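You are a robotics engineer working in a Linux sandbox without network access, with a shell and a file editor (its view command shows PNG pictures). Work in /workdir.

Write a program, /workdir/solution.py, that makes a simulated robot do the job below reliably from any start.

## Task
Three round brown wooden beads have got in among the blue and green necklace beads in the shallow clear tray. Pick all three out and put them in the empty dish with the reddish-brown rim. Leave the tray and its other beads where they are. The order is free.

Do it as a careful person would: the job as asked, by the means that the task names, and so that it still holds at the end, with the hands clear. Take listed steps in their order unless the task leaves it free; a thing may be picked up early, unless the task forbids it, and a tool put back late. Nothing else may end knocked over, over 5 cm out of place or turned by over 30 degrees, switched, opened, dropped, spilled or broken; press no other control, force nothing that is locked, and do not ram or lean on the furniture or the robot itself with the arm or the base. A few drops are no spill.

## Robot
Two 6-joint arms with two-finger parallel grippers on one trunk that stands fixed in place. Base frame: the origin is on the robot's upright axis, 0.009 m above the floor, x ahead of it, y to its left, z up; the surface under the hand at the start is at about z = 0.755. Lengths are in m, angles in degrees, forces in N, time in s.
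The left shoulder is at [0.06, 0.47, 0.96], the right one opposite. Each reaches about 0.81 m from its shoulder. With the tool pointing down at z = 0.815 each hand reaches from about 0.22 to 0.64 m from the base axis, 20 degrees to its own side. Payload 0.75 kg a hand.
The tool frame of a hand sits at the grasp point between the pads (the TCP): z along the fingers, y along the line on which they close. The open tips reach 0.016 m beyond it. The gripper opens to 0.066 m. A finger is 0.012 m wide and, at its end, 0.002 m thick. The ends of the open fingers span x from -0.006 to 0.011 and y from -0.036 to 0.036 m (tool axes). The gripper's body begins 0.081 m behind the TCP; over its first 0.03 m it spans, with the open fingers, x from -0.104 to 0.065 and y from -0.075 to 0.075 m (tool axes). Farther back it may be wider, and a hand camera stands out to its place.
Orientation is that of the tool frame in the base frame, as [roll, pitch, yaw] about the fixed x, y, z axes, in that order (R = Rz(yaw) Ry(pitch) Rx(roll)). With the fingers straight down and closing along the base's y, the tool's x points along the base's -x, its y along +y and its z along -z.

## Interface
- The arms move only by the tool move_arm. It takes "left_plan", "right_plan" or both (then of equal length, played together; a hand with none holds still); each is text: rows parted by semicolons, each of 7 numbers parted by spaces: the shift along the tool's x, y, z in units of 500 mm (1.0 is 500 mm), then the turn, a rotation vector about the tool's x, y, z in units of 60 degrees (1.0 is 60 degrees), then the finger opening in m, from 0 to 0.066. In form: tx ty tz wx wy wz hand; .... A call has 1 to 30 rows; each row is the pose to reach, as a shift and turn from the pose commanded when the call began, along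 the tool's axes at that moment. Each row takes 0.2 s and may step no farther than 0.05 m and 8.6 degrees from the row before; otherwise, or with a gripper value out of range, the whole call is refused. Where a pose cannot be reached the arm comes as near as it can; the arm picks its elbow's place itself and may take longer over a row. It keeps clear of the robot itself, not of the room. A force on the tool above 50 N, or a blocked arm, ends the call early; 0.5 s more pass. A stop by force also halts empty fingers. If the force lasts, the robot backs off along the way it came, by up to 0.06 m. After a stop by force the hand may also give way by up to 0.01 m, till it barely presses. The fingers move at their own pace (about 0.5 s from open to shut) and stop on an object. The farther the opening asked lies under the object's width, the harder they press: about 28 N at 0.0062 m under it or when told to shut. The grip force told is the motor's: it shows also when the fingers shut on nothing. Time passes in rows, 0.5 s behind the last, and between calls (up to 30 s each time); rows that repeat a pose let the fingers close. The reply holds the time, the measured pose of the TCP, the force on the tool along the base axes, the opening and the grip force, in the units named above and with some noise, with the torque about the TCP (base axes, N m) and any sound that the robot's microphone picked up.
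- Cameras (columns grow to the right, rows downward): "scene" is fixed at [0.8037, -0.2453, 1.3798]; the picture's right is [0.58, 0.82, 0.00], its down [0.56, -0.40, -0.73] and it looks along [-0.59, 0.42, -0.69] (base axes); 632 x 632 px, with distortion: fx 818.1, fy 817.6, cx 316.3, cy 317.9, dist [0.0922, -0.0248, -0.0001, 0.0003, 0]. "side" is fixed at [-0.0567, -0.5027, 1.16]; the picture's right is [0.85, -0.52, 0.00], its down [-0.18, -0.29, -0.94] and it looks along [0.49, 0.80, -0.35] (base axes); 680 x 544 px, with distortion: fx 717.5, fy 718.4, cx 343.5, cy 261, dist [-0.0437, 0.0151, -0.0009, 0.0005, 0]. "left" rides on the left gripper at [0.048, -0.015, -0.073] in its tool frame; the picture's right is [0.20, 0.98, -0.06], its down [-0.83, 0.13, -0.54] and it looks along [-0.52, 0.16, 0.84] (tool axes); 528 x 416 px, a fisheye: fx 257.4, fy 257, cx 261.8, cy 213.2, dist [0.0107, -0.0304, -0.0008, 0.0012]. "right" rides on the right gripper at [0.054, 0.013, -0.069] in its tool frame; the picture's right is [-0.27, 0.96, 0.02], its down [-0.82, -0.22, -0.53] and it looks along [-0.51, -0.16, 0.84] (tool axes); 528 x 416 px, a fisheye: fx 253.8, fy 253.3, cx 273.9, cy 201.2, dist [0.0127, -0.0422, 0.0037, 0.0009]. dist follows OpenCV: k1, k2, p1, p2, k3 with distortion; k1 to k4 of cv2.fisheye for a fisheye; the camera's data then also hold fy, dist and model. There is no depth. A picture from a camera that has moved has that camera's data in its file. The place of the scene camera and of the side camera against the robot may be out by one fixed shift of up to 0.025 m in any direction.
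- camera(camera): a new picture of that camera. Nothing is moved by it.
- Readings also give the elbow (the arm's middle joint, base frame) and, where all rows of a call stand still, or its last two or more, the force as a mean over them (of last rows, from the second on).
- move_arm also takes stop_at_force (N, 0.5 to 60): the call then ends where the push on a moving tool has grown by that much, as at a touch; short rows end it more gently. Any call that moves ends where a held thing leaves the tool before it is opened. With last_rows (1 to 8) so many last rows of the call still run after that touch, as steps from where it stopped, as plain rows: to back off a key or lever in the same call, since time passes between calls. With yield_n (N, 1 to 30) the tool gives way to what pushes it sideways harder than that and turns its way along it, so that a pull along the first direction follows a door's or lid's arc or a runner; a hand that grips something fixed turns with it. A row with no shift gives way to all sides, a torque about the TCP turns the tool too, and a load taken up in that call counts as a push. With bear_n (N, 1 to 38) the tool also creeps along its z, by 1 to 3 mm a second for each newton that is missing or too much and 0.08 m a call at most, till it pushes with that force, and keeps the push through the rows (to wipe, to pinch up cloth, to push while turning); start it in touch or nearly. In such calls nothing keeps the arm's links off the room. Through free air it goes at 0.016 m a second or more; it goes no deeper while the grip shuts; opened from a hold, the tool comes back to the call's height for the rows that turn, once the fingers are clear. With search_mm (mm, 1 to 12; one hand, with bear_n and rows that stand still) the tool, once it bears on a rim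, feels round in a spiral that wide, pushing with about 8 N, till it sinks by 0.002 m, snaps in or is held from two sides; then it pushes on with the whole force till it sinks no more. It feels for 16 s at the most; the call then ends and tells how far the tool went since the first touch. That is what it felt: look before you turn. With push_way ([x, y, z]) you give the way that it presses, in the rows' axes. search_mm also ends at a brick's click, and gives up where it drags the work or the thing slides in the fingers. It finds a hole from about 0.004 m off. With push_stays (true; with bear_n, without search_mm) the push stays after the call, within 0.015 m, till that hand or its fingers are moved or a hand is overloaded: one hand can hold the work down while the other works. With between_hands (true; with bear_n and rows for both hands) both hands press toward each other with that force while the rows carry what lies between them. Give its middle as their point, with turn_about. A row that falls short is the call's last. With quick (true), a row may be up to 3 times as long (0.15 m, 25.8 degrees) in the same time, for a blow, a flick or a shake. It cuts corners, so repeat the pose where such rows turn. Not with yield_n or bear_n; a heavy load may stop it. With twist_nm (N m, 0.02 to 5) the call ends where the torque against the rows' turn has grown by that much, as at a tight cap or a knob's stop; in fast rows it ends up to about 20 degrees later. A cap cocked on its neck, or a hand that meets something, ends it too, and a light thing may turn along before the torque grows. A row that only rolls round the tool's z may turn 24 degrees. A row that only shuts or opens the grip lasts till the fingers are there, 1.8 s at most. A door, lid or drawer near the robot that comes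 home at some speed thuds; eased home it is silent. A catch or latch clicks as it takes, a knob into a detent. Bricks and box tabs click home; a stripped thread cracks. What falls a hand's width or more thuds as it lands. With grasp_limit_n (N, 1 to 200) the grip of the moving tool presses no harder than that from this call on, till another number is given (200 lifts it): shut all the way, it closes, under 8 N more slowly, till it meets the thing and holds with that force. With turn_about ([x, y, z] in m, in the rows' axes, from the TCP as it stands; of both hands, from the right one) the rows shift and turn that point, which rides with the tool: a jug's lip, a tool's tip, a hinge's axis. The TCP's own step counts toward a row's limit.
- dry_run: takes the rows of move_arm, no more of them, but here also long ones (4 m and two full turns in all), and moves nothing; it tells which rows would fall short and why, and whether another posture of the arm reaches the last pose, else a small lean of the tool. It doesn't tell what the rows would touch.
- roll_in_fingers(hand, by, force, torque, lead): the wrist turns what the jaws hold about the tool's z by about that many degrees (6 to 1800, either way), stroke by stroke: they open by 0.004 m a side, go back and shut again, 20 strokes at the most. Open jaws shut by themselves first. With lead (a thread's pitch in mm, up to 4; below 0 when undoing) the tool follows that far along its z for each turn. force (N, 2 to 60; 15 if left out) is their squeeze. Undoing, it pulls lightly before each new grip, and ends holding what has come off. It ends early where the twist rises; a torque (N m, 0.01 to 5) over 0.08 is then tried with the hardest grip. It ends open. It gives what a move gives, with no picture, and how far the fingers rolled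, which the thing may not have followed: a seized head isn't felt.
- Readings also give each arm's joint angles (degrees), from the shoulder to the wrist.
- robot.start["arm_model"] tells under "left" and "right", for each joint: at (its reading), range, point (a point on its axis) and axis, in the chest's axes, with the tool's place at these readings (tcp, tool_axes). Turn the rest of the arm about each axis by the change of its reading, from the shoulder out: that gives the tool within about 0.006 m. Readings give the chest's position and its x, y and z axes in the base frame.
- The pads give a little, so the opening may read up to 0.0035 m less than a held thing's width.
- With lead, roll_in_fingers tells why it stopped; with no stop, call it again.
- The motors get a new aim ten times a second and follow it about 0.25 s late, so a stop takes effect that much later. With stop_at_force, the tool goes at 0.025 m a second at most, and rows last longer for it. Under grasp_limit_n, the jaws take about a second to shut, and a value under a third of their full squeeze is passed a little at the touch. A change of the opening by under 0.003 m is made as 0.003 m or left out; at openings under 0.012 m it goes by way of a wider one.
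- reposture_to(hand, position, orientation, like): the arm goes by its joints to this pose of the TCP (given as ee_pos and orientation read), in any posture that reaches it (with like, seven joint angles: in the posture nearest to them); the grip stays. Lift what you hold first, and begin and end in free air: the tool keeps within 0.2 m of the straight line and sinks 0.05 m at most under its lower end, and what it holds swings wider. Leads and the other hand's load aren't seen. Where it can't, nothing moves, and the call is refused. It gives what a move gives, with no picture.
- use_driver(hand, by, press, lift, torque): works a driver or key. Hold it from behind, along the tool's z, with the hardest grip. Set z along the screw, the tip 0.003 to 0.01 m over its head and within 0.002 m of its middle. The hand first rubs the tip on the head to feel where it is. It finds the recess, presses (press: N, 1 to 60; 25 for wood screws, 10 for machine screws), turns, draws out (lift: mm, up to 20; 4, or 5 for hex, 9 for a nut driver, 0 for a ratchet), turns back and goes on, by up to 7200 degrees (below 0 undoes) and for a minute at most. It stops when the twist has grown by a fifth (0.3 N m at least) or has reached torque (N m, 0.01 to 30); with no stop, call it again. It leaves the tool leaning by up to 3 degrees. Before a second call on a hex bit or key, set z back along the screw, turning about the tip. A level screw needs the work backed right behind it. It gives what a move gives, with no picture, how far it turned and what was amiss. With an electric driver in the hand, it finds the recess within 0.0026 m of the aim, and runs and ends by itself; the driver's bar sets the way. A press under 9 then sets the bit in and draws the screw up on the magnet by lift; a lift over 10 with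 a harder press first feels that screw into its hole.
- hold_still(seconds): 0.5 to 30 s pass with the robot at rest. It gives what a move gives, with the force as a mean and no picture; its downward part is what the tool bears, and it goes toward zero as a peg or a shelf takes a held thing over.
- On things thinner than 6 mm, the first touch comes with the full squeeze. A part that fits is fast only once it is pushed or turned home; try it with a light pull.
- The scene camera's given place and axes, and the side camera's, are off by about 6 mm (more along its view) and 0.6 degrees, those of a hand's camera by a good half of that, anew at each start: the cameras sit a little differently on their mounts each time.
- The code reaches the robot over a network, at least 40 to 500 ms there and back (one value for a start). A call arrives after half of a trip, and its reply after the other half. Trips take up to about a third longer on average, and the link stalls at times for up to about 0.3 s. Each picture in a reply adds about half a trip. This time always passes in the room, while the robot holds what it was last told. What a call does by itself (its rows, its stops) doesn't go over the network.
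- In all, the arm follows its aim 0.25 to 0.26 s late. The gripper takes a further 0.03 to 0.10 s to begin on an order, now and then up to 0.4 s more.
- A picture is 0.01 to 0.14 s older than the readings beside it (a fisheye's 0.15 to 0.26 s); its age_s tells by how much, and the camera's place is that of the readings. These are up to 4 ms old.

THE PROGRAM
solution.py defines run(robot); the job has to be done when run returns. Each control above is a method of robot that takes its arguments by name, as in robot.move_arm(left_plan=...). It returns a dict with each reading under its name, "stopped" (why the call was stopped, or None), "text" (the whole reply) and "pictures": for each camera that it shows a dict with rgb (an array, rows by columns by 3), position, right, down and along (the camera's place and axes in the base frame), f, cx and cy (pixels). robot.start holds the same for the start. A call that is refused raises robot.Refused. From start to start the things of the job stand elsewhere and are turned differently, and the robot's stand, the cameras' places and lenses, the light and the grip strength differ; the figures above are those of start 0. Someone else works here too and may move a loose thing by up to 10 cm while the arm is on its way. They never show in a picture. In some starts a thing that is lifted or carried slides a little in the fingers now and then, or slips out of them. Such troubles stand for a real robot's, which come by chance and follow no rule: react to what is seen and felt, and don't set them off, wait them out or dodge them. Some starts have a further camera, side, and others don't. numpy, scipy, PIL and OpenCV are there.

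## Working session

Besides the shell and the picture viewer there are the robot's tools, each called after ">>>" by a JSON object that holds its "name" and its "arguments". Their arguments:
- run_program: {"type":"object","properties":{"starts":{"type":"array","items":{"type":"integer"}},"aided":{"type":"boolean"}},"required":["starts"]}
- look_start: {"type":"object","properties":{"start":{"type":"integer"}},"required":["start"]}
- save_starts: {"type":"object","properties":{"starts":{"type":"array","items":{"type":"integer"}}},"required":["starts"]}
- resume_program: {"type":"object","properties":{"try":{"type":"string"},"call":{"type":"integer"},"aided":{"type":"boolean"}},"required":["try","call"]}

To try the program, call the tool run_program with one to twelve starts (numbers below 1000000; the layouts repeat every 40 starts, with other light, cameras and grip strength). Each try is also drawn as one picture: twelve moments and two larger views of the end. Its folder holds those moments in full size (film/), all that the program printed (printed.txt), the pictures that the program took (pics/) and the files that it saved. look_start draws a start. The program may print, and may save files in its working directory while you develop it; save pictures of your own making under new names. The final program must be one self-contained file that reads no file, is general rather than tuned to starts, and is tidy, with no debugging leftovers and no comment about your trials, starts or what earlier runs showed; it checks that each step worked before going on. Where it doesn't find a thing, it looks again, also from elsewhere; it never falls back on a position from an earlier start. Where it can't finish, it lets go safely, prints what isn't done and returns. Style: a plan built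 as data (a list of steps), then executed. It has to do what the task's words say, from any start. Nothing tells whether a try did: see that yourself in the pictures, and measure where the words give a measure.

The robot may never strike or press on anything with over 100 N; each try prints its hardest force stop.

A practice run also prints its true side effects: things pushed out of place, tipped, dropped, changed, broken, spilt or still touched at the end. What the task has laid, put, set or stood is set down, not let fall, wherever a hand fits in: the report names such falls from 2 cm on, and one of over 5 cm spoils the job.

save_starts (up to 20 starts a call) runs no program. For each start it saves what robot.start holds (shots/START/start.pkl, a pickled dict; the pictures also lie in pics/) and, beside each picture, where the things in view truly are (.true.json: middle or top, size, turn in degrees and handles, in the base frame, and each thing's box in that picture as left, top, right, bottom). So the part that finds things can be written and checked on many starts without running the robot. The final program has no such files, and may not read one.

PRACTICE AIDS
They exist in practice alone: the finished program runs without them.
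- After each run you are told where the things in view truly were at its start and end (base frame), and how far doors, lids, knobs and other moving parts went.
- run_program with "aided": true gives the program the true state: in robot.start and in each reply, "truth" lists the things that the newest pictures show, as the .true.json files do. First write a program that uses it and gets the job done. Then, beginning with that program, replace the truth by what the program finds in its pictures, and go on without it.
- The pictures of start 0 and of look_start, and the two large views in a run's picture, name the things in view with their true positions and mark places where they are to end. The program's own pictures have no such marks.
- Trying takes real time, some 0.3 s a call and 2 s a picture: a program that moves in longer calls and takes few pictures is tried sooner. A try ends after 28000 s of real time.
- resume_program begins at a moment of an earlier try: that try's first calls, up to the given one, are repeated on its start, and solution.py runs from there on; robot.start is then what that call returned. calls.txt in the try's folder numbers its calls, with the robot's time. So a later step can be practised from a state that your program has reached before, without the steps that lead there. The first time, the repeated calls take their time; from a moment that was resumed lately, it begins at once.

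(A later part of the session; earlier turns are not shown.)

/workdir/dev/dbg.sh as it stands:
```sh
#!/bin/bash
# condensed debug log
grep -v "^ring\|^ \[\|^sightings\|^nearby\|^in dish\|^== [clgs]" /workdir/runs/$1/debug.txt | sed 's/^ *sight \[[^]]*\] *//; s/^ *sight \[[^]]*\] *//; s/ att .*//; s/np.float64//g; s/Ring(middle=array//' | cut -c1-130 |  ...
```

>>> {"name": "run_program", "arguments": {"starts": [104,96,42,47,75,33,34,36,39]}}

```text
start 104: the program ran to its end; ended at 278 s after 156 calls; force stops 0; side effects: none; picture: runs/012_start104/film.png
truly, at the start (base frame, m): wooden bead middle [0.466, 0.123, 0.699], turned -43.0 degrees; sorting dish top [0.297, -0.168, 0.693], turned 177.0 degrees; wooden bead middle [0.459, 0.075, 0.699], turned -138.0 degrees; wooden bead middle [0.429, 0.089, 0.699], turned -158.0 degrees; bead tray middle [0.464, 0.099, 0.697], turned 166.0 degrees; sorting dish middle [0.297, -0.168, 0.701], turned 177.0 degrees; faceted bead middle [0.497, -0.236, 0.695], turned 40.0 degrees; crystal bead middle [0.427, 0.15, 0.694], turned -128.0 degrees; crystal bead middle [0.49, -0.246, 0.695], turned 3.0 degrees; pearl bead middle [0.506, -0.234, 0.695], turned 77.0 degrees; flower pendant middle [0.538, -0.13, 0.694], turned -89.0 degrees; pearl bead middle [0.498, -0.246, 0.695], turned -98.0 degrees; pearl bead middle [0.505, -0.242, 0.695], turned 124.0 degrees; speckled bead middle [0.433, 0.129, 0.696], turned 97.0 degrees; pearl bead middle [0.438, 0.135, 0.695], turned 158.0 degrees; speckled bead middle [0.498, -0.254, 0.696], turned 114.0 degrees
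truly, at the end (base frame, m): wooden bead middle [0.309, -0.157, 0.702], turned 37.0 degrees; sorting dish top [0.303, -0.161, 0.693], turned 176.0 degrees; wooden bead middle [0.286, -0.175, 0.702], turned -90.0 degrees; wooden bead middle [0.29, -0.153, 0.702], turned 177.0 degrees; bead tray middle [0.462, 0.1, 0.697], turned 167.0 degrees; power key of the scale middle [0.438, 0.447, 0.708], slid to -0.0 (shut 0.0, open 0.001); tare key of the scale middle [0.414, 0.383, 0.708], slid to -0.0 (shut 0.0, open 0.001); tweezers middle [0.465, -0.378, 0.694], turned -24.0 degrees; bead scale middle [0.467, 0.399, 0.7], turned -111.0 degrees; leaf of the tweezers middle [0.461, -0.371, 0.694], turned to -0.0 degrees (shut 0.0, open 5.0); lid middle [0.578, 0.68, 0.856], turned -105.0 degrees; arm of the pliers middle [0.526, -0.422, 0.694], turned to -0.0 degrees (shut 0.0, open 30.0); chain-nose pliers middle [0.557, -0.424, 0.694], turned 54.0 degrees; pearl bead middle [0.499, -0.263, 0.695], turned 13.0 degrees; pearl bead middle [0.507, -0.266, 0.695], turned -61.0 degrees; speckled bead middle [0.498, -0.254, 0.696], turned 114.0 degrees
truly, parts that move: tare key of the scale slides from 0 (shut) to 1 (open) mm: -0 at the start, -0 to -0 on the way, -0 at the end; leaf of the tweezers turns from 0 (shut) to 5 (open) degrees: -0 at the start, -0 to -0 on the way, -0 at the end; arm of the pliers turns from 0 (shut) to 30 (open) degrees: -0 at the start, -0 to -0 on the way, -0 at the end; power key of the scale slides from 0 (shut) to 1 (open) mm: -0 at the start, -0 to -0 on the way, -0 at the end
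Done: all three wooden beads lie in the dish.
SUMMARY calls 157 time 277.8 cpu 15 []

start 96: the program ran to its end; ended at 244 s after 144 calls; force stops 0; side effects: none; picture: runs/012_start96/film.png
truly, at the start (base frame, m): wooden bead middle [0.481, -0.017, 0.707], turned -26.0 degrees; sorting dish top [0.359, -0.064, 0.701], turned -72.0 degrees; wooden bead middle [0.479, 0.024, 0.707], turned -158.0 degrees; wooden bead middle [0.51, 0.021, 0.707], turned 96.0 degrees; bead tray middle [0.481, 0.008, 0.705], turned -9.0 degrees; large pearl bead middle [0.465, 0.183, 0.707], turned -10.0 degrees; large pearl bead middle [0.472, 0.202, 0.707], turned -47.0 degrees; large pearl bead middle [0.474, 0.19, 0.707], turned 64.0 degrees; tare key of the scale middle [0.445, 0.284, 0.716], slid to -0.0 (shut 0.0, open 0.001); large pearl bead middle [0.481, 0.209, 0.707], turned -10.0 degrees; large pearl bead middle [0.483, 0.198, 0.707], turned -148.0 degrees; pearl dish middle [0.479, 0.191, 0.709], turned -121.0 degrees; large pearl bead middle [0.485, 0.186, 0.707], turned 175.0 degrees; large pearl bead middle [0.486, 0.174, 0.707], turned 138.0 degrees; large pearl bead middle [0.492, 0.205, 0.707], turned -84.0 degrees; large pearl bead middle [0.494, 0.194, 0.707], turned -47.0 degrees
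truly, at the end (base frame, m): wooden bead middle [0.353, -0.057, 0.71], turned 10.0 degrees; sorting dish top [0.363, -0.071, 0.701], turned -72.0 degrees; wooden bead middle [0.378, -0.068, 0.71], turned -157.0 degrees; wooden bead middle [0.352, -0.095, 0.71], turned 126.0 degrees; bead tray middle [0.486, 0.005, 0.705], turned -9.0 degrees; lid middle [0.492, 0.62, 0.862], turned -44.0 degrees; bottle of distilled water middle [0.492, 0.62, 0.782], turned -44.0 degrees; power key of the scale middle [0.414, 0.347, 0.716], slid to -0.0 (shut 0.0, open 0.001); tweezers middle [0.502, -0.509, 0.703], turned -32.0 degrees; leaf of the tweezers middle [0.499, -0.501, 0.703], turned to -0.0 degrees (shut 0.0, open 5.0); bead scale middle [0.471, 0.335, 0.709], turned -64.0 degrees; bead box middle [0.508, -0.353, 0.711], turned -97.0 degrees; arm of the pliers middle [0.522, -0.562, 0.702], turned to -0.0 degrees (shut 0.0, open 30.0); tare key of the scale middle [0.445, 0.284, 0.716], slid to -0.0 (shut 0.0, open 0.001); chain-nose pliers middle [0.528, -0.592, 0.702], turned -20.0 degrees
truly, parts that move: tare key of the scale slides from 0 (shut) to 1 (open) mm: -0 at the start, -0 to -0 on the way, -0 at the end; leaf of the tweezers turns from 0 (shut) to 5 (open) degrees: -0 at the start, -0 to -0 on the way, -0 at the end; power key of the scale slides from 0 (shut) to 1 (open) mm: -0 at the start, -0 to -0 on the way, -0 at the end; arm of the pliers turns from 0 (shut) to 30 (open) degrees: -0 at the start, -0 to -0 on the way, -0 at the end
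Done: all three wooden beads lie in the dish.
SUMMARY calls 145 time 243.9 cpu 11 []

start 42: the program ran to its end; ended at 303 s after 155 calls; force stops 0; side effects: none; picture: runs/012_start42/film.png
truly, at the start (base frame, m): wooden bead middle [0.509, 0.017, 0.735], turned -122.0 degrees; sorting dish top [0.346, -0.179, 0.729], turned 43.0 degrees; wooden bead middle [0.54, 0.037, 0.735], turned 103.0 degrees; wooden bead middle [0.547, -0.011, 0.735], turned 147.0 degrees; bead tray middle [0.532, 0.014, 0.732], turned -105.0 degrees; sorting dish middle [0.346, -0.179, 0.737], turned 43.0 degrees; large pearl bead middle [0.452, 0.172, 0.735], turned 12.0 degrees; large pearl bead middle [0.451, 0.183, 0.735], turned 49.0 degrees; large pearl bead middle [0.464, 0.157, 0.735], turned 49.0 degrees; large pearl bead middle [0.463, 0.168, 0.735], turned 123.0 degrees; large pearl bead middle [0.461, 0.179, 0.735], turned -89.0 degrees; pearl dish middle [0.465, 0.173, 0.737], turned -62.0 degrees; large pearl bead middle [0.459, 0.19, 0.735], turned -25.0 degrees; large pearl bead middle [0.472, 0.175, 0.735], turned -126.0 degrees; large pearl bead middle [0.47, 0.186, 0.735], turned 12.0 degrees; small crystal bead middle [0.486, -0.094, 0.728], turned 36.0 degrees
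truly, at the end (base frame, m): wooden bead middle [0.347, -0.162, 0.738], turned -156.0 degrees; sorting dish top [0.351, -0.172, 0.729], turned 43.0 degrees; wooden bead middle [0.364, -0.176, 0.738], turned 118.0 degrees; wooden bead middle [0.339, -0.187, 0.738], turned 92.0 degrees; bead tray middle [0.531, 0.013, 0.732], turned -106.0 degrees; lid middle [0.531, 0.573, 0.907], turned -52.0 degrees; tweezers middle [0.454, -0.412, 0.73], turned 18.0 degrees; leaf of the tweezers middle [0.447, -0.409, 0.73], turned to -0.0 degrees (shut 0.0, open 5.0); tare key of the scale middle [0.445, 0.385, 0.743], slid to -0.0 (shut 0.0, open 0.001); bottle of distilled water middle [0.531, 0.573, 0.818], turned -52.0 degrees; power key of the scale middle [0.489, 0.435, 0.743], slid to -0.0 (shut 0.0, open 0.001); chain-nose pliers middle [0.501, -0.504, 0.73], turned -47.0 degrees; arm of the pliers middle [0.509, -0.475, 0.73], turned to -0.0 degrees (shut 0.0, open 30.0); bead scale middle [0.5, 0.381, 0.736], turned -131.0 degrees; faceted bead middle [0.44, -0.278, 0.731], turned -23.0 degrees; pearl bead middle [0.45, -0.281, 0.73], turned 24.0 degrees
truly, parts that move: leaf of the tweezers turns from 0 (shut) to 5 (open) degrees: -0 at the start, -0 to -0 on the way, -0 at the end; arm of the pliers turns from 0 (shut) to 30 (open) degrees: -0 at the start, -0 to -0 on the way, -0 at the end; tare key of the scale slides from 0 (shut) to 1 (open) mm: -0 at the start, -0 to -0 on the way, -0 at the end; power key of the scale slides from 0 (shut) to 1 (open) mm: -0 at the start, -0 to -0 on the way, -0 at the end
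Done: all three wooden beads lie in the dish.
SUMMARY calls 156 time 302.4 cpu 13 []

start 47: the program ran to its end; ended at 294 s after 164 calls; force stops 0; side effects: none; picture: runs/012_start47/film.png
truly, at the start (base frame, m): wooden bead middle [0.772, 0.266, 0.809], turned 93.0 degrees; sorting dish top [0.482, 0.067, 0.803], turned -92.0 degrees; wooden bead middle [0.729, 0.255, 0.809], turned -165.0 degrees; wooden bead middle [0.717, 0.286, 0.809], turned 109.0 degrees; bead tray middle [0.746, 0.262, 0.807], turned 93.0 degrees; sorting dish middle [0.482, 0.067, 0.812], turned -92.0 degrees; tare key of the scale middle [0.509, 0.574, 0.819], slid to -0.0 (shut 0.0, open 0.002); large pearl bead middle [0.641, 0.455, 0.809], turned 24.0 degrees; large pearl bead middle [0.636, 0.476, 0.809], turned -13.0 degrees; large pearl bead middle [0.645, 0.467, 0.809], turned 98.0 degrees; large pearl bead middle [0.64, 0.489, 0.809], turned 24.0 degrees; pearl dish middle [0.649, 0.471, 0.812], turned -87.0 degrees; large pearl bead middle [0.648, 0.48, 0.809], turned -114.0 degrees; large pearl bead middle [0.657, 0.47, 0.809], turned -151.0 degrees; large pearl bead middle [0.665, 0.46, 0.809], turned 172.0 degrees; large pearl bead middle [0.652, 0.492, 0.809], turned -50.0 degrees
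truly, at the end (base frame, m): wooden bead middle [0.463, 0.06, 0.812], turned 41.0 degrees; sorting dish top [0.482, 0.067, 0.803], turned -92.0 degrees; wooden bead middle [0.489, 0.082, 0.813], turned -178.0 degrees; wooden bead middle [0.498, 0.054, 0.812], turned 69.0 degrees; bead tray middle [0.745, 0.262, 0.807], turned 93.0 degrees; tare key of the scale middle [0.509, 0.574, 0.819], slid to -0.0 (shut 0.0, open 0.002); power key of the scale middle [0.501, 0.649, 0.819], slid to -0.0 (shut 0.0, open 0.002); bead scale middle [0.554, 0.616, 0.811], turned -84.0 degrees
truly, parts that move: tare key of the scale slides from 0 (shut) to 2 (open) mm: -0 at the start, -0 to -0 on the way, -0 at the end; power key of the scale slides from 0 (shut) to 2 (open) mm: -0 at the start, -0 to -0 on the way, -0 at the end
Done: all three wooden beads lie in the dish.
SUMMARY calls 165 time 293.7 cpu 13 []

start 75: the program ran to its end; ended at 293 s after 168 calls; force stops 0; side effects: none; picture: runs/012_start75/film.png
truly, at the start (base frame, m): wooden bead middle [0.567, 0.075, 0.753], turned -97.0 degrees; sorting dish top [0.334, -0.184, 0.747], turned 113.0 degrees; wooden bead middle [0.585, 0.035, 0.753], turned -122.0 degrees; wooden bead middle [0.551, 0.023, 0.753], turned 38.0 degrees; bead tray middle [0.576, 0.05, 0.751], turned -167.0 degrees; sorting dish middle [0.334, -0.184, 0.756], turned 113.0 degrees; large pearl bead middle [0.505, 0.174, 0.753], turned -14.0 degrees; crystal bead middle [0.515, 0.082, 0.747], turned -102.0 degrees; large pearl bead middle [0.516, 0.18, 0.753], turned 60.0 degrees; large pearl bead middle [0.514, 0.193, 0.753], turned -51.0 degrees; large pearl bead middle [0.527, 0.163, 0.753],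 turned 134.0 degrees; pearl dish middle [0.521, 0.181, 0.756], turned -125.0 degrees; beading line middle [0.497, -0.088, 0.745]; large pearl bead middle [0.527, 0.175, 0.753], turned 171.0 degrees; small crystal bead middle [0.502, -0.103, 0.746], turned 36.0 degrees; large pearl bead middle [0.526, 0.188, 0.753], turned -152.0 degrees
truly, at the end (base frame, m): wooden bead middle [0.334, -0.175, 0.756], turned -87.0 degrees; sorting dish top [0.339, -0.185, 0.747], turned 113.0 degrees; wooden bead middle [0.319, -0.207, 0.756], turned -144.0 degrees; wooden bead middle [0.349, -0.198, 0.756], turned 45.0 degrees; bead tray middle [0.576, 0.051, 0.751], turned -167.0 degrees; power key of the scale middle [0.428, 0.407, 0.763], slid to -0.0 (shut 0.0, open 0.002); leaf of the tweezers middle [0.455, -0.497, 0.748], turned to -0.0 degrees (shut 0.0, open 5.0); tweezers middle [0.464, -0.497, 0.748], turned 40.0 degrees; tare key of the scale middle [0.457, 0.338, 0.763], slid to -0.0 (shut 0.0, open 0.002); bead scale middle [0.487, 0.391, 0.755], turned -67.0 degrees; arm of the pliers middle [0.51, -0.563, 0.747], turned to 0.0 degrees (shut 0.0, open 30.0); faceted bead middle [0.516, -0.377, 0.749], turned 7.0 degrees; pearl bead middle [0.511, -0.364, 0.749], turned -94.0 degrees; oval bead middle [0.522, -0.366, 0.751], turned -30.0 degrees; chain-nose pliers middle [0.527, -0.591, 0.748], turned 0.0 degrees; pearl bead middle [0.523, -0.356, 0.749], turned -168.0 degrees
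truly, parts that move: leaf of the tweezers turns from 0 (shut) to 5 (open) degrees: -0 at the start, -0 to -0 on the way, -0 at the end; arm of the pliers turns from 0 (shut) to 30 (open) degrees: 0 at the start, 0 to 0 on the way, 0 at the end; power key of the scale slides from 0 (shut) to 2 (open) mm: -0 at the start, -0 to -0 on the way, -0 at the end; tare key of the scale slides from 0 (shut) to 2 (open) mm: -0 at the start, -0 to -0 on the way, -0 at the end
Done: all three wooden beads lie in the dish.
SUMMARY calls 169 time 293.0 cpu 13 []

start 33: the program ran to its end; ended at 310 s after 166 calls; force stops 0; side effects: none; picture: runs/012_start33/film.png
truly, at the start (base frame, m): wooden bead middle [0.512, 0.164, 0.74], turned -16.0 degrees; sorting dish top [0.343, -0.13, 0.734], turned -32.0 degrees; wooden bead middle [0.493, 0.125, 0.74], turned 125.0 degrees; wooden bead middle [0.462, 0.148, 0.74], turned -174.0 degrees; bead tray middle [0.499, 0.141, 0.738], turned 142.0 degrees; large pearl bead middle [0.409, 0.285, 0.74], turned -23.0 degrees; large pearl bead middle [0.42, 0.289, 0.74], turned 51.0 degrees; large pearl bead middle [0.428, 0.27, 0.74], turned 125.0 degrees; large pearl bead middle [0.43, 0.283, 0.74], turned 162.0 degrees; large pearl bead middle [0.421, 0.302, 0.74], turned -60.0 degrees; large pearl bead middle [0.431, 0.295, 0.74], turned -161.0 degrees; large pearl bead middle [0.441, 0.275, 0.74], turned -97.0 degrees; pearl dish middle [0.426, 0.289, 0.742], turned -134.0 degrees; large pearl bead middle [0.442, 0.288, 0.74], turned -60.0 degrees; large pearl bead middle [0.432, 0.308, 0.74], turned -23.0 degrees; large pearl bead middle [0.442, 0.301, 0.74], turned -97.0 degrees
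truly, at the end (base frame, m): wooden bead middle [0.338, -0.157, 0.743], turned -127.0 degrees; sorting dish top [0.347, -0.132, 0.734], turned -32.0 degrees; wooden bead middle [0.372, -0.146, 0.743], turned 159.0 degrees; wooden bead middle [0.345, -0.125, 0.743], turned 136.0 degrees; bead tray middle [0.499, 0.141, 0.738], turned 142.0 degrees; tare key of the scale middle [0.4, 0.519, 0.75], slid to -0.0 (shut 0.0, open 0.002); power key of the scale middle [0.447, 0.576, 0.75], slid to -0.0 (shut 0.0, open 0.002); bead scale middle [0.461, 0.517, 0.742], turned -129.0 degrees; tweezers middle [0.46, -0.378, 0.735], turned 0.0 degrees; leaf of the tweezers middle [0.453, -0.373, 0.735], turned to -0.0 degrees (shut 0.0, open 5.0); arm of the pliers middle [0.495, -0.415, 0.734], turned to 0.0 degrees (shut 0.0, open 30.0); chain-nose pliers middle [0.524, -0.429, 0.734], turned 32.0 degrees; large pearl bead middle [0.421, 0.302, 0.74], turned -60.0 degrees; large pearl bead middle [0.432, 0.308, 0.74], turned -23.0 degrees; large pearl bead middle [0.409, 0.285, 0.74], turned -23.0 degrees; large pearl bead middle [0.42, 0.289, 0.74], turned 51.0 degrees
truly, parts that move: leaf of the tweezers turns from 0 (shut) to 5 (open) degrees: -0 at the start, -0 to -0 on the way, -0 at the end; arm of the pliers turns from 0 (shut) to 30 (open) degrees: 0 at the start, 0 to 0 on the way, 0 at the end; tare key of the scale slides from 0 (shut) to 2 (open) mm: -0 at the start, -0 to -0 on the way, -0 at the end; power key of the scale slides from 0 (shut) to 2 (open) mm: -0 at the start, -0 to -0 on the way, -0 at the end
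Done: all three wooden beads lie in the dish.
SUMMARY calls 167 time 310.4 cpu 16 []

start 34: the program ran to its end; ended at 283 s after 154 calls; force stops 0; side effects: none; picture: runs/012_start34/film.png
truly, at the start (base frame, m): wooden bead middle [0.539, 0.037, 0.875], turned -156.0 degrees; sorting dish top [0.416, -0.026, 0.869], turned 2.0 degrees; wooden bead middle [0.573, 0.068, 0.875], turned 33.0 degrees; wooden bead middle [0.592, 0.042, 0.875], turned -28.0 degrees; bead tray middle [0.561, 0.054, 0.872], turned -60.0 degrees; sorting dish middle [0.416, -0.026, 0.879], turned 2.0 degrees; faceted bead middle [0.518, 0.071, 0.871], turned -37.0 degrees; large pearl bead middle [0.552, 0.192, 0.875], turned 8.0 degrees; large pearl bead middle [0.553, 0.214, 0.875], turned -29.0 degrees; small crystal bead middle [0.555, 0.054, 0.868], turned -74.0 degrees; small crystal bead middle [0.558, 0.06, 0.868], turned -30.0 degrees; large pearl bead middle [0.56, 0.203, 0.875], turned 82.0 degrees; small crystal bead middle [0.556, 0.043, 0.868], turned -70.0 degrees; small crystal bead middle [0.554, 0.031, 0.868], turned -70.0 degrees; small crystal bead middle [0.566, 0.081, 0.868], turned -59.0 degrees; speckled bead middle [0.552, 0.014, 0.871], turned -159.0 degrees
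truly, at the end (base frame, m): wooden bead middle [0.403, -0.012, 0.879], turned 130.0 degrees; sorting dish top [0.418, -0.03, 0.869], turned 2.0 degrees; wooden bead middle [0.444, -0.028, 0.879], turned -2.0 degrees; wooden bead middle [0.408, -0.043, 0.879], turned -86.0 degrees; bead tray middle [0.561, 0.054, 0.872], turned -59.0 degrees; oval bead middle [0.536, -0.396, 0.873], turned -26.0 degrees; bead box middle [0.555, -0.391, 0.88], turned -63.0 degrees; power key of the scale middle [0.541, 0.417, 0.885], slid to -0.0 (shut 0.0, open 0.002); tare key of the scale middle [0.533, 0.34, 0.885], slid to -0.0 (shut 0.0, open 0.002)
truly, parts that move: power key of the scale slides from 0 (shut) to 2 (open) mm: -0 at the start, -0 to -0 on the way, -0 at the end; tare key of the scale slides from 0 (shut) to 2 (open) mm: -0 at the start, -0 to -0 on the way, -0 at the end
Done: all three wooden beads lie in the dish.
SUMMARY calls 155 time 283.2 cpu 14 []

start 36: the program ran to its end; ended at 330 s after 157 calls; force stops 0; side effects: none; picture: runs/012_start36/film.png
truly, at the start (base frame, m): wooden bead middle [0.363, 0.414, 0.673], turned 19.0 degrees; sorting dish top [0.3, 0.099, 0.668], turned -49.0 degrees; wooden bead middle [0.399, 0.399, 0.673], turned -91.0 degrees; wooden bead middle [0.385, 0.383, 0.673], turned -157.0 degrees; bead tray middle [0.384, 0.403, 0.671], turned -124.0 degrees; sorting dish middle [0.3, 0.099, 0.675], turned -49.0 degrees; faceted bead middle [0.382, 0.443, 0.669], turned -102.0 degrees; speckled bead middle [0.35, 0.396, 0.67], turned 135.0 degrees; crystal bead middle [0.36, 0.383, 0.669], turned -129.0 degrees; speckled bead middle [0.346, 0.385, 0.67], turned 166.0 degrees;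 crystal bead middle [0.325, 0.387, 0.668], turned -59.0 degrees; resin pendant middle [0.47, 0.528, 0.667], turned -66.0 degrees; brass bangle middle [0.543, 0.465, 0.667], turned -44.0 degrees; pearl bead middle [0.523, 0.071, 0.669], turned -32.0 degrees; resin pendant middle [0.404, 0.582, 0.667], turned -5.0 degrees; pearl bead middle [0.527, 0.064, 0.669], turned -106.0 degrees
truly, at the end (base frame, m): wooden bead middle [0.29, 0.118, 0.676], turned 0.0 degrees; sorting dish top [0.308, 0.105, 0.668], turned -50.0 degrees; wooden bead middle [0.325, 0.11, 0.675], turned -134.0 degrees; wooden bead middle [0.298, 0.089, 0.676], turned 80.0 degrees; bead tray middle [0.382, 0.404, 0.671], turned -125.0 degrees; faceted bead middle [0.38, 0.444, 0.67], turned -103.0 degrees; large pearl bead middle [0.224, 0.465, 0.673], turned 98.0 degrees; speckled bead middle [0.348, 0.397, 0.67], turned 135.0 degrees; large pearl bead middle [0.226, 0.487, 0.673], turned -114.0 degrees; speckled bead middle [0.346, 0.386, 0.67], turned -18.0 degrees; crystal bead middle [0.325, 0.387, 0.668], turned -59.0 degrees; large pearl bead middle [0.215, 0.471, 0.673], turned 172.0 degrees; large pearl bead middle [0.216, 0.483, 0.673], turned -77.0 degrees; large pearl bead middle [0.216, 0.494, 0.673], turned 24.0 degrees; pearl dish middle [0.213, 0.476, 0.675], turned -13.0 degrees; crystal bead middle [0.358, 0.384, 0.669], turned -129.0 degrees
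Done: all three wooden beads lie in the dish.
SUMMARY calls 158 time 329.6 cpu 14 []

start 39: the program ran to its end; ended at 306 s after 166 calls; force stops 0; side effects: none; picture: runs/012_start39/film.png
truly, at the start (base frame, m): wooden bead middle [0.665, -0.35, 0.788], turned -116.0 degrees; sorting dish top [0.43, -0.35, 0.781], turned -9.0 degrees; wooden bead middle [0.664, -0.309, 0.788], turned -127.0 degrees; wooden bead middle [0.685, -0.316, 0.788], turned -152.0 degrees; bead tray middle [0.666, -0.326, 0.785], turned -10.0 degrees; sorting dish middle [0.43, -0.35, 0.79], turned -9.0 degrees; power key of the scale middle [0.504, 0.06, 0.796], slid to -0.0 (shut 0.0, open 0.001); tare key of the scale middle [0.557, 0.014, 0.796], slid to -0.0 (shut 0.0, open 0.001); bead scale middle [0.561, 0.071, 0.788], turned -41.0 degrees; crystal bead middle [0.521, -0.566, 0.783], turned -58.0 degrees; pearl bead middle [0.51, -0.582, 0.783], turned -48.0 degrees; speckled bead middle [0.518, -0.576, 0.783], turned 53.0 degrees; pearl bead middle [0.526, -0.572, 0.783], turned -159.0 degrees; pearl bead middle [0.512, -0.59, 0.783], turned -122.0 degrees; pearl bead middle [0.518, -0.585, 0.783], turned 90.0 degrees; faceted bead middle [0.533, -0.567, 0.784], turned -21.0 degrees
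truly, at the end (base frame, m): wooden bead middle [0.407, -0.36, 0.791], turned -168.0 degrees; sorting dish top [0.435, -0.355, 0.781], turned -9.0 degrees; wooden bead middle [0.444, -0.351, 0.791], turned -153.0 degrees; wooden bead middle [0.428, -0.365, 0.79], turned -146.0 degrees; bead tray middle [0.666, -0.326, 0.785], turned -10.0 degrees; sorting dish middle [0.435, -0.355, 0.79], turned -9.0 degrees; pearl bead middle [0.51, -0.582, 0.783], turned -48.0 degrees; crystal bead middle [0.521, -0.566, 0.783], turned -58.0 degrees; speckled bead middle [0.518, -0.576, 0.783], turned 53.0 degrees; pearl bead middle [0.512, -0.59, 0.783], turned -122.0 degrees; pearl bead middle [0.518, -0.585, 0.783], turned 90.0 degrees; faceted bead middle [0.51, -0.603, 0.784], turned -21.0 degrees; pearl bead middle [0.526, -0.572, 0.783], turned -159.0 degrees; oval bead middle [0.52, -0.596, 0.786], turned -58.0 degrees; pearl bead middle [0.526, -0.58, 0.783], turned 127.0 degrees; faceted bead middle [0.533, -0.567, 0.784], turned -21.0 degrees
truly, parts that move: power key of the scale slides from 0 (shut) to 1 (open) mm: -0 at the start, -0 to -0 on the way, -0 at the end; tare key of the scale slides from 0 (shut) to 1 (open) mm: -0 at the start, -0 to -0 on the way, -0 at the end
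Done: all three wooden beads lie in the dish.
SUMMARY calls 167 time 306.3 cpu 14 []
```

```bash
cd /workdir/dev; for s in 104 42 47; do echo "#### $s"; ./dbg.sh 012_start$s | grep -v "^finger\|^tray\|^grasp\|^=="; done; for s in 96 75 33 34 36 39; do echo "### $s"; grep "^  lower\|^== let\|^spot" ../runs/012_start$s/debug.txt | awk '/^spot/{printf "%s ", $0; next} /lower/{printf "%s ", $2; next}{print ""}' | sed 's/  */ /g'; done
```

```text
#### 104
group [0.4454 0.098  0.712 ] dish ([ 0.29 , -0.17 ,  0.727]), radius=(0.052399999999999995), score=0.7373732328414917)
arm left [(0.67), (0.716)]
fit [[0.4674 0.1148 0.7006]
dish [ 0.2929 -0.1744  0.7126] scatter 0.08
fit [[0.4291 0.0814 0.7011]
room [2.4, 2.3, 6.3]
0.03 [-1.3 0.9 1.9] 0.015 [-0.1 -1.2 0.3] 0.015 [ 0.5 -0.9 -0.8] 0.007 [ 0.1 0.4 -1.2] 0.0 [-0.1 -0.9 0.2] gap 16.3
spot [-12.1798 -12.1798 -12.4185] [ 40.   0. -30.]
8.2 5.3 4.0 4.2 3.9 3.9 dish [ 0.2959 -0.1714  0.7126] scatter 0.00
fit [[0.4292 0.0813 0.7012]
room [1.7, 2.5, 1000.0]
0.03 [ 1. -2.3 0.3] 0.015 [ 0.7 -0.9 2.2] 0.007 [-1. -0.4 1.3] 0.0 [ 0.7 -0.8 0.5] gap 16.3
spot [ 10.48     0.     -12.3936] [ 38.  -0. -15.]
9.0 7.6 4.4 4.1 4.0 4.2 dish [ 0.2964 -0.1716  0.7111] scatter 0.03
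fit [[0.4281 0.083  0.7013]] w 17.07 [-0.     -0.1308 -0.4893  2.2246 -0.6006  1.857 ] [0.3909 0.0446 0.0265] scatter 0.15
room [1.2, 2.2, 1000.0]
0.03 [-1.6 -1.3 2.7] 0.015 [2.6 0.3 0.4] 0.015 [-1.8 0.4 -1.6] 0.015 [-0.4 -1.5 -1.4] 0.015 [0.7 0.3 1. ] 0.007 [-0.8 -0.9 0.5] 0.0 [2.3 1.8 1.5] 0.0 [-0.5 0.2 -1.1] gap 16.5
spot [-12.2891  12.2891 -12.4663] [ 32.  -6. -30.]
9.2 7.6 5.6 5.3 5.5 5.3 dish [ 0.2994 -0.167   0.7126] scatter 0.06
Done: all three wooden beads lie in the dish.
#### 42
group [0.5337 0.0221 0.748 ] dish ([ 0.352, -0.176,  0.763]), radius=(0.051199999999999996), score=0.6352293491363525)
arm left [(0.699), (0.713)]
fit [[ 0.5094  0.0252  0.7316]
dish [ 0.3489 -0.1719  0.7472] scatter 0.12
fit [[ 0.5096  0.0249  0.7312]
room [3.3, 4.1, 1000.0]
0.03 [ 0.2 -2.2 2.2] 0.015 [ 0.6 -0.7 0. ] 0.007 [-1.2 1.7 -0.4] 0.007 [ 1.2 -1. -0.2] 0.0 [-1.4 0.5 -0.5] gap 16.2
spot [ 10.1701   0.     -12.5255] [ 40.   0. -15.]
9.7 7.6 6.9 2.5 2.0 2.1 dish [ 0.3513 -0.1686  0.7449] scatter 0.18
fit [[ 0.5092  0.0252  0.7323]
room [3.0, 7.4, 1000.0]
0.03 [1.8 2.2 0.8] 0.015 [-0.7 -0.2 -0.2] 0.007 [ 0.1 1.4 -0.1] 0.0 [-1.5 -2. 0.6] 0.0 [ 0.3 -1.9 -1. ] gap 16.0
spot [-12.0713 -12.0713 -12.6619] [ 40.   0. -15.]
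11.0 10.3 5.3 4.2 4.0 4.0 dish [ 0.3529 -0.1633  0.7461] scatter 0.32
fit [[0.5101 0.0239 0.7325]] w 16.42 [-0.0001  0.2366  0.6481 -3.0566  0.387   1.7699] [-0.3144  0.0202  0.0546] scatter 0.30
room [2.0, 2.9, 1000.0]
0.03 [-3.2 -1.3 0.5] 0.03 [ 2.3 -0.6 -0.4] 0.015 [-2.6 -0.7 -0.5] 0.015 [-0.6 -0.3 0.1] 0.007 [ 1.9 -0.3 -0. ] 0.007 [-1.1 0.2 -0.5] 0.0 [-1.9 -1.1 0.6] 0.0 [ 0.5 0.3 -0.7] gap 16.6
spot [ -3.9013   9.4186 -12.7895] [32.  0. -0.]
9.2 5.5 5.5 5.5 5.6 dish [ 0.3541 -0.1661  0.7454] scatter 0.13
Done: all three wooden beads lie in the dish.
#### 47
group [0.7418 0.2793 0.828 ] dish ([0.496, 0.078, 0.843]), radius=(0.057199999999999994), score=0.5793400406837463)
arm left [(0.738), (1.043)]
fit [[0.7224 0.2537 0.8073]
dish [0.4769 0.0661 0.8209] scatter 0.28
fit [[0.7229 0.2536 0.8068]
room [0.1, 13.0, 6.4]
0.03 [-1.2 -1. -0. ] 0.015 [ 1.8 -0.5 -1.3] 0.015 [-2.2 -1.1 -2.6] 0.015 [0.2 0.2 2.3] 0.007 [ 0.3 0. -1.9] 0.0 [-0.8 -0. 3.4] 0.0 [ 0.4 0.2 -0.4] gap 18.5
spot [ 18.0523 -18.0523 -11.556 ] [12.  0.  0.]
6.6 5.5 2.4 0.4 -0.5 -1.4 dish [0.4764 0.0662 0.8215] scatter 0.20
fit [[0.7216 0.2536 0.8076]
room [3.2, 2.0, 1000.0]
0.03 [ 2.6 -0.9 2. ] 0.015 [-2. -0.2 -0.3] 0.015 [ 1.6 -0.1 -0.1] 0.015 [-2.1 0.4 -0.4] 0.015 [ 0.4 0.7 -0.9] 0.007 [-0.4 -0.6 0.9] 0.0 [-0.7 -0.4 0.1] gap 18.5
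spot [  7.1583  17.2817 -11.4589] [ 6. -0.  0.]
8.3 6.3 2.9 1.4 0.7 -0.5 -0.6 -1.2 dish [0.4769 0.0661 0.8209] scatter 0.20
fit [[0.7641 0.2646 0.8071]] w 19.09 [ 0.      0.4654 -0.285   0.6061  1.2978 -1.7921] [-0.6086  0.5844  0.1659] scatter 0.28
room [1.9, 0.9, 1000.0]
0.03 [0.7 2.5 0.2] 0.015 [-1.9 -1.1 0.5] 0.015 [ 0.1 -0.6 -0.5] 0.007 [ 0.3 -0.9 -0.2] 0.0 [-0.8 1.1 -0.2] gap 18.1
spot [-13.2584 -13.2584 -11.4568] [ 8. -0.  0.]
7.3 4.9 3.3 1.5 1.5 0.7 dish [0.4767 0.0657 0.8205] scatter 0.31
Done: all three wooden beads lie in the dish.
### 96
spot [ -9.196 -22.2011 -12.1713] [20. 0. 0.] 8.7 6.5 5.3 2.2 2.3 2.1 
spot [ 17.589 0. -12.1819] [18. 0. -0.] 9.1 6.7 4.2 4.1 4.2 4.1 
spot [ -6.7666 16.336 -12.1394] [12. 0. 0.] 9.0 7.3 4.2 4.1 4.2 4.0 
### 75
spot [-17.5327 -17.5327 -11.7196] [ 38. -6. -15.] 14.5 13.0 11.2 8.5 3.8 -0.5 -1.0 -0.8 
spot [ 12.7889 -12.7889 -11.7412] [ 40. -0. -30.] 10.0 7.4 3.9 2.3 0.1 0.1 0.1 
spot [ -4.2175 10.182 -11.7569] [32. -0. -0.] 10.4 8.3 3.1 3.1 1.6 1.5 1.8 
### 33
spot [ 23.533 -9.7477 -11.812 ] [32. 0. -0.] 12.0 8.9 6.6 3.8 0.4 0.5 0.4 
spot [ -9.7469 -23.5312 -11.7908] [30. -0. -0.] 8.5 6.8 4.7 1.8 1.7 1.7 
spot [ -4.3065 10.3969 -11.8637] [22. -0. -0.] 7.5 4.7 4.0 4.1 4.1 
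### 34
spot [ 25.998 0. -11.3564] [16. -0. -0.] 11.7 10.2 7.1 3.8 0.4 -2.7 -2.7 -2.8 
spot [ -7.3256 -17.6855 -11.3201] [14. -0. -0.] 8.2 5.8 0.9 0.7 0.9 
spot [-13.5568 13.5568 -11.2169] [10. -0. -0.] 6.4 5.7 4.0 2.8 0.1 0.1 0.3 
### 36
spot [-16.1878 16.1878 -12.7277] [-6. -6. -0.] 8.3 6.0 3.3 2.9 2.5 
spot [-11.8773 -11.8773 -12.6908] [-2. -6. -0.] 8.5 6.2 4.5 4.4 2.7 2.1 1.9 
spot [ 15.4518 6.4003 -12.7019] [0. 0. 0.] 8.7 5.9 3.5 3.1 2.9 
### 39
spot [-22.0231 -9.1222 -12.2578] [0. 0. 0.] 9.1 7.6 4.0 2.6 0.3 -0.8 -1.7 -2.6 
spot [ 0. -10.5913 -12.1051] [0. 0. 0.] 10.0 8.1 4.9 2.1 0.2 0.1 -1.5 -3.0 -4.6 -5.3 -5.6 
spot [ 16.1528 6.6907 -12.0728] [0. 0. 0.] 10.6 7.7 4.5 2.7 0.1 -0.7 -1.2 
```

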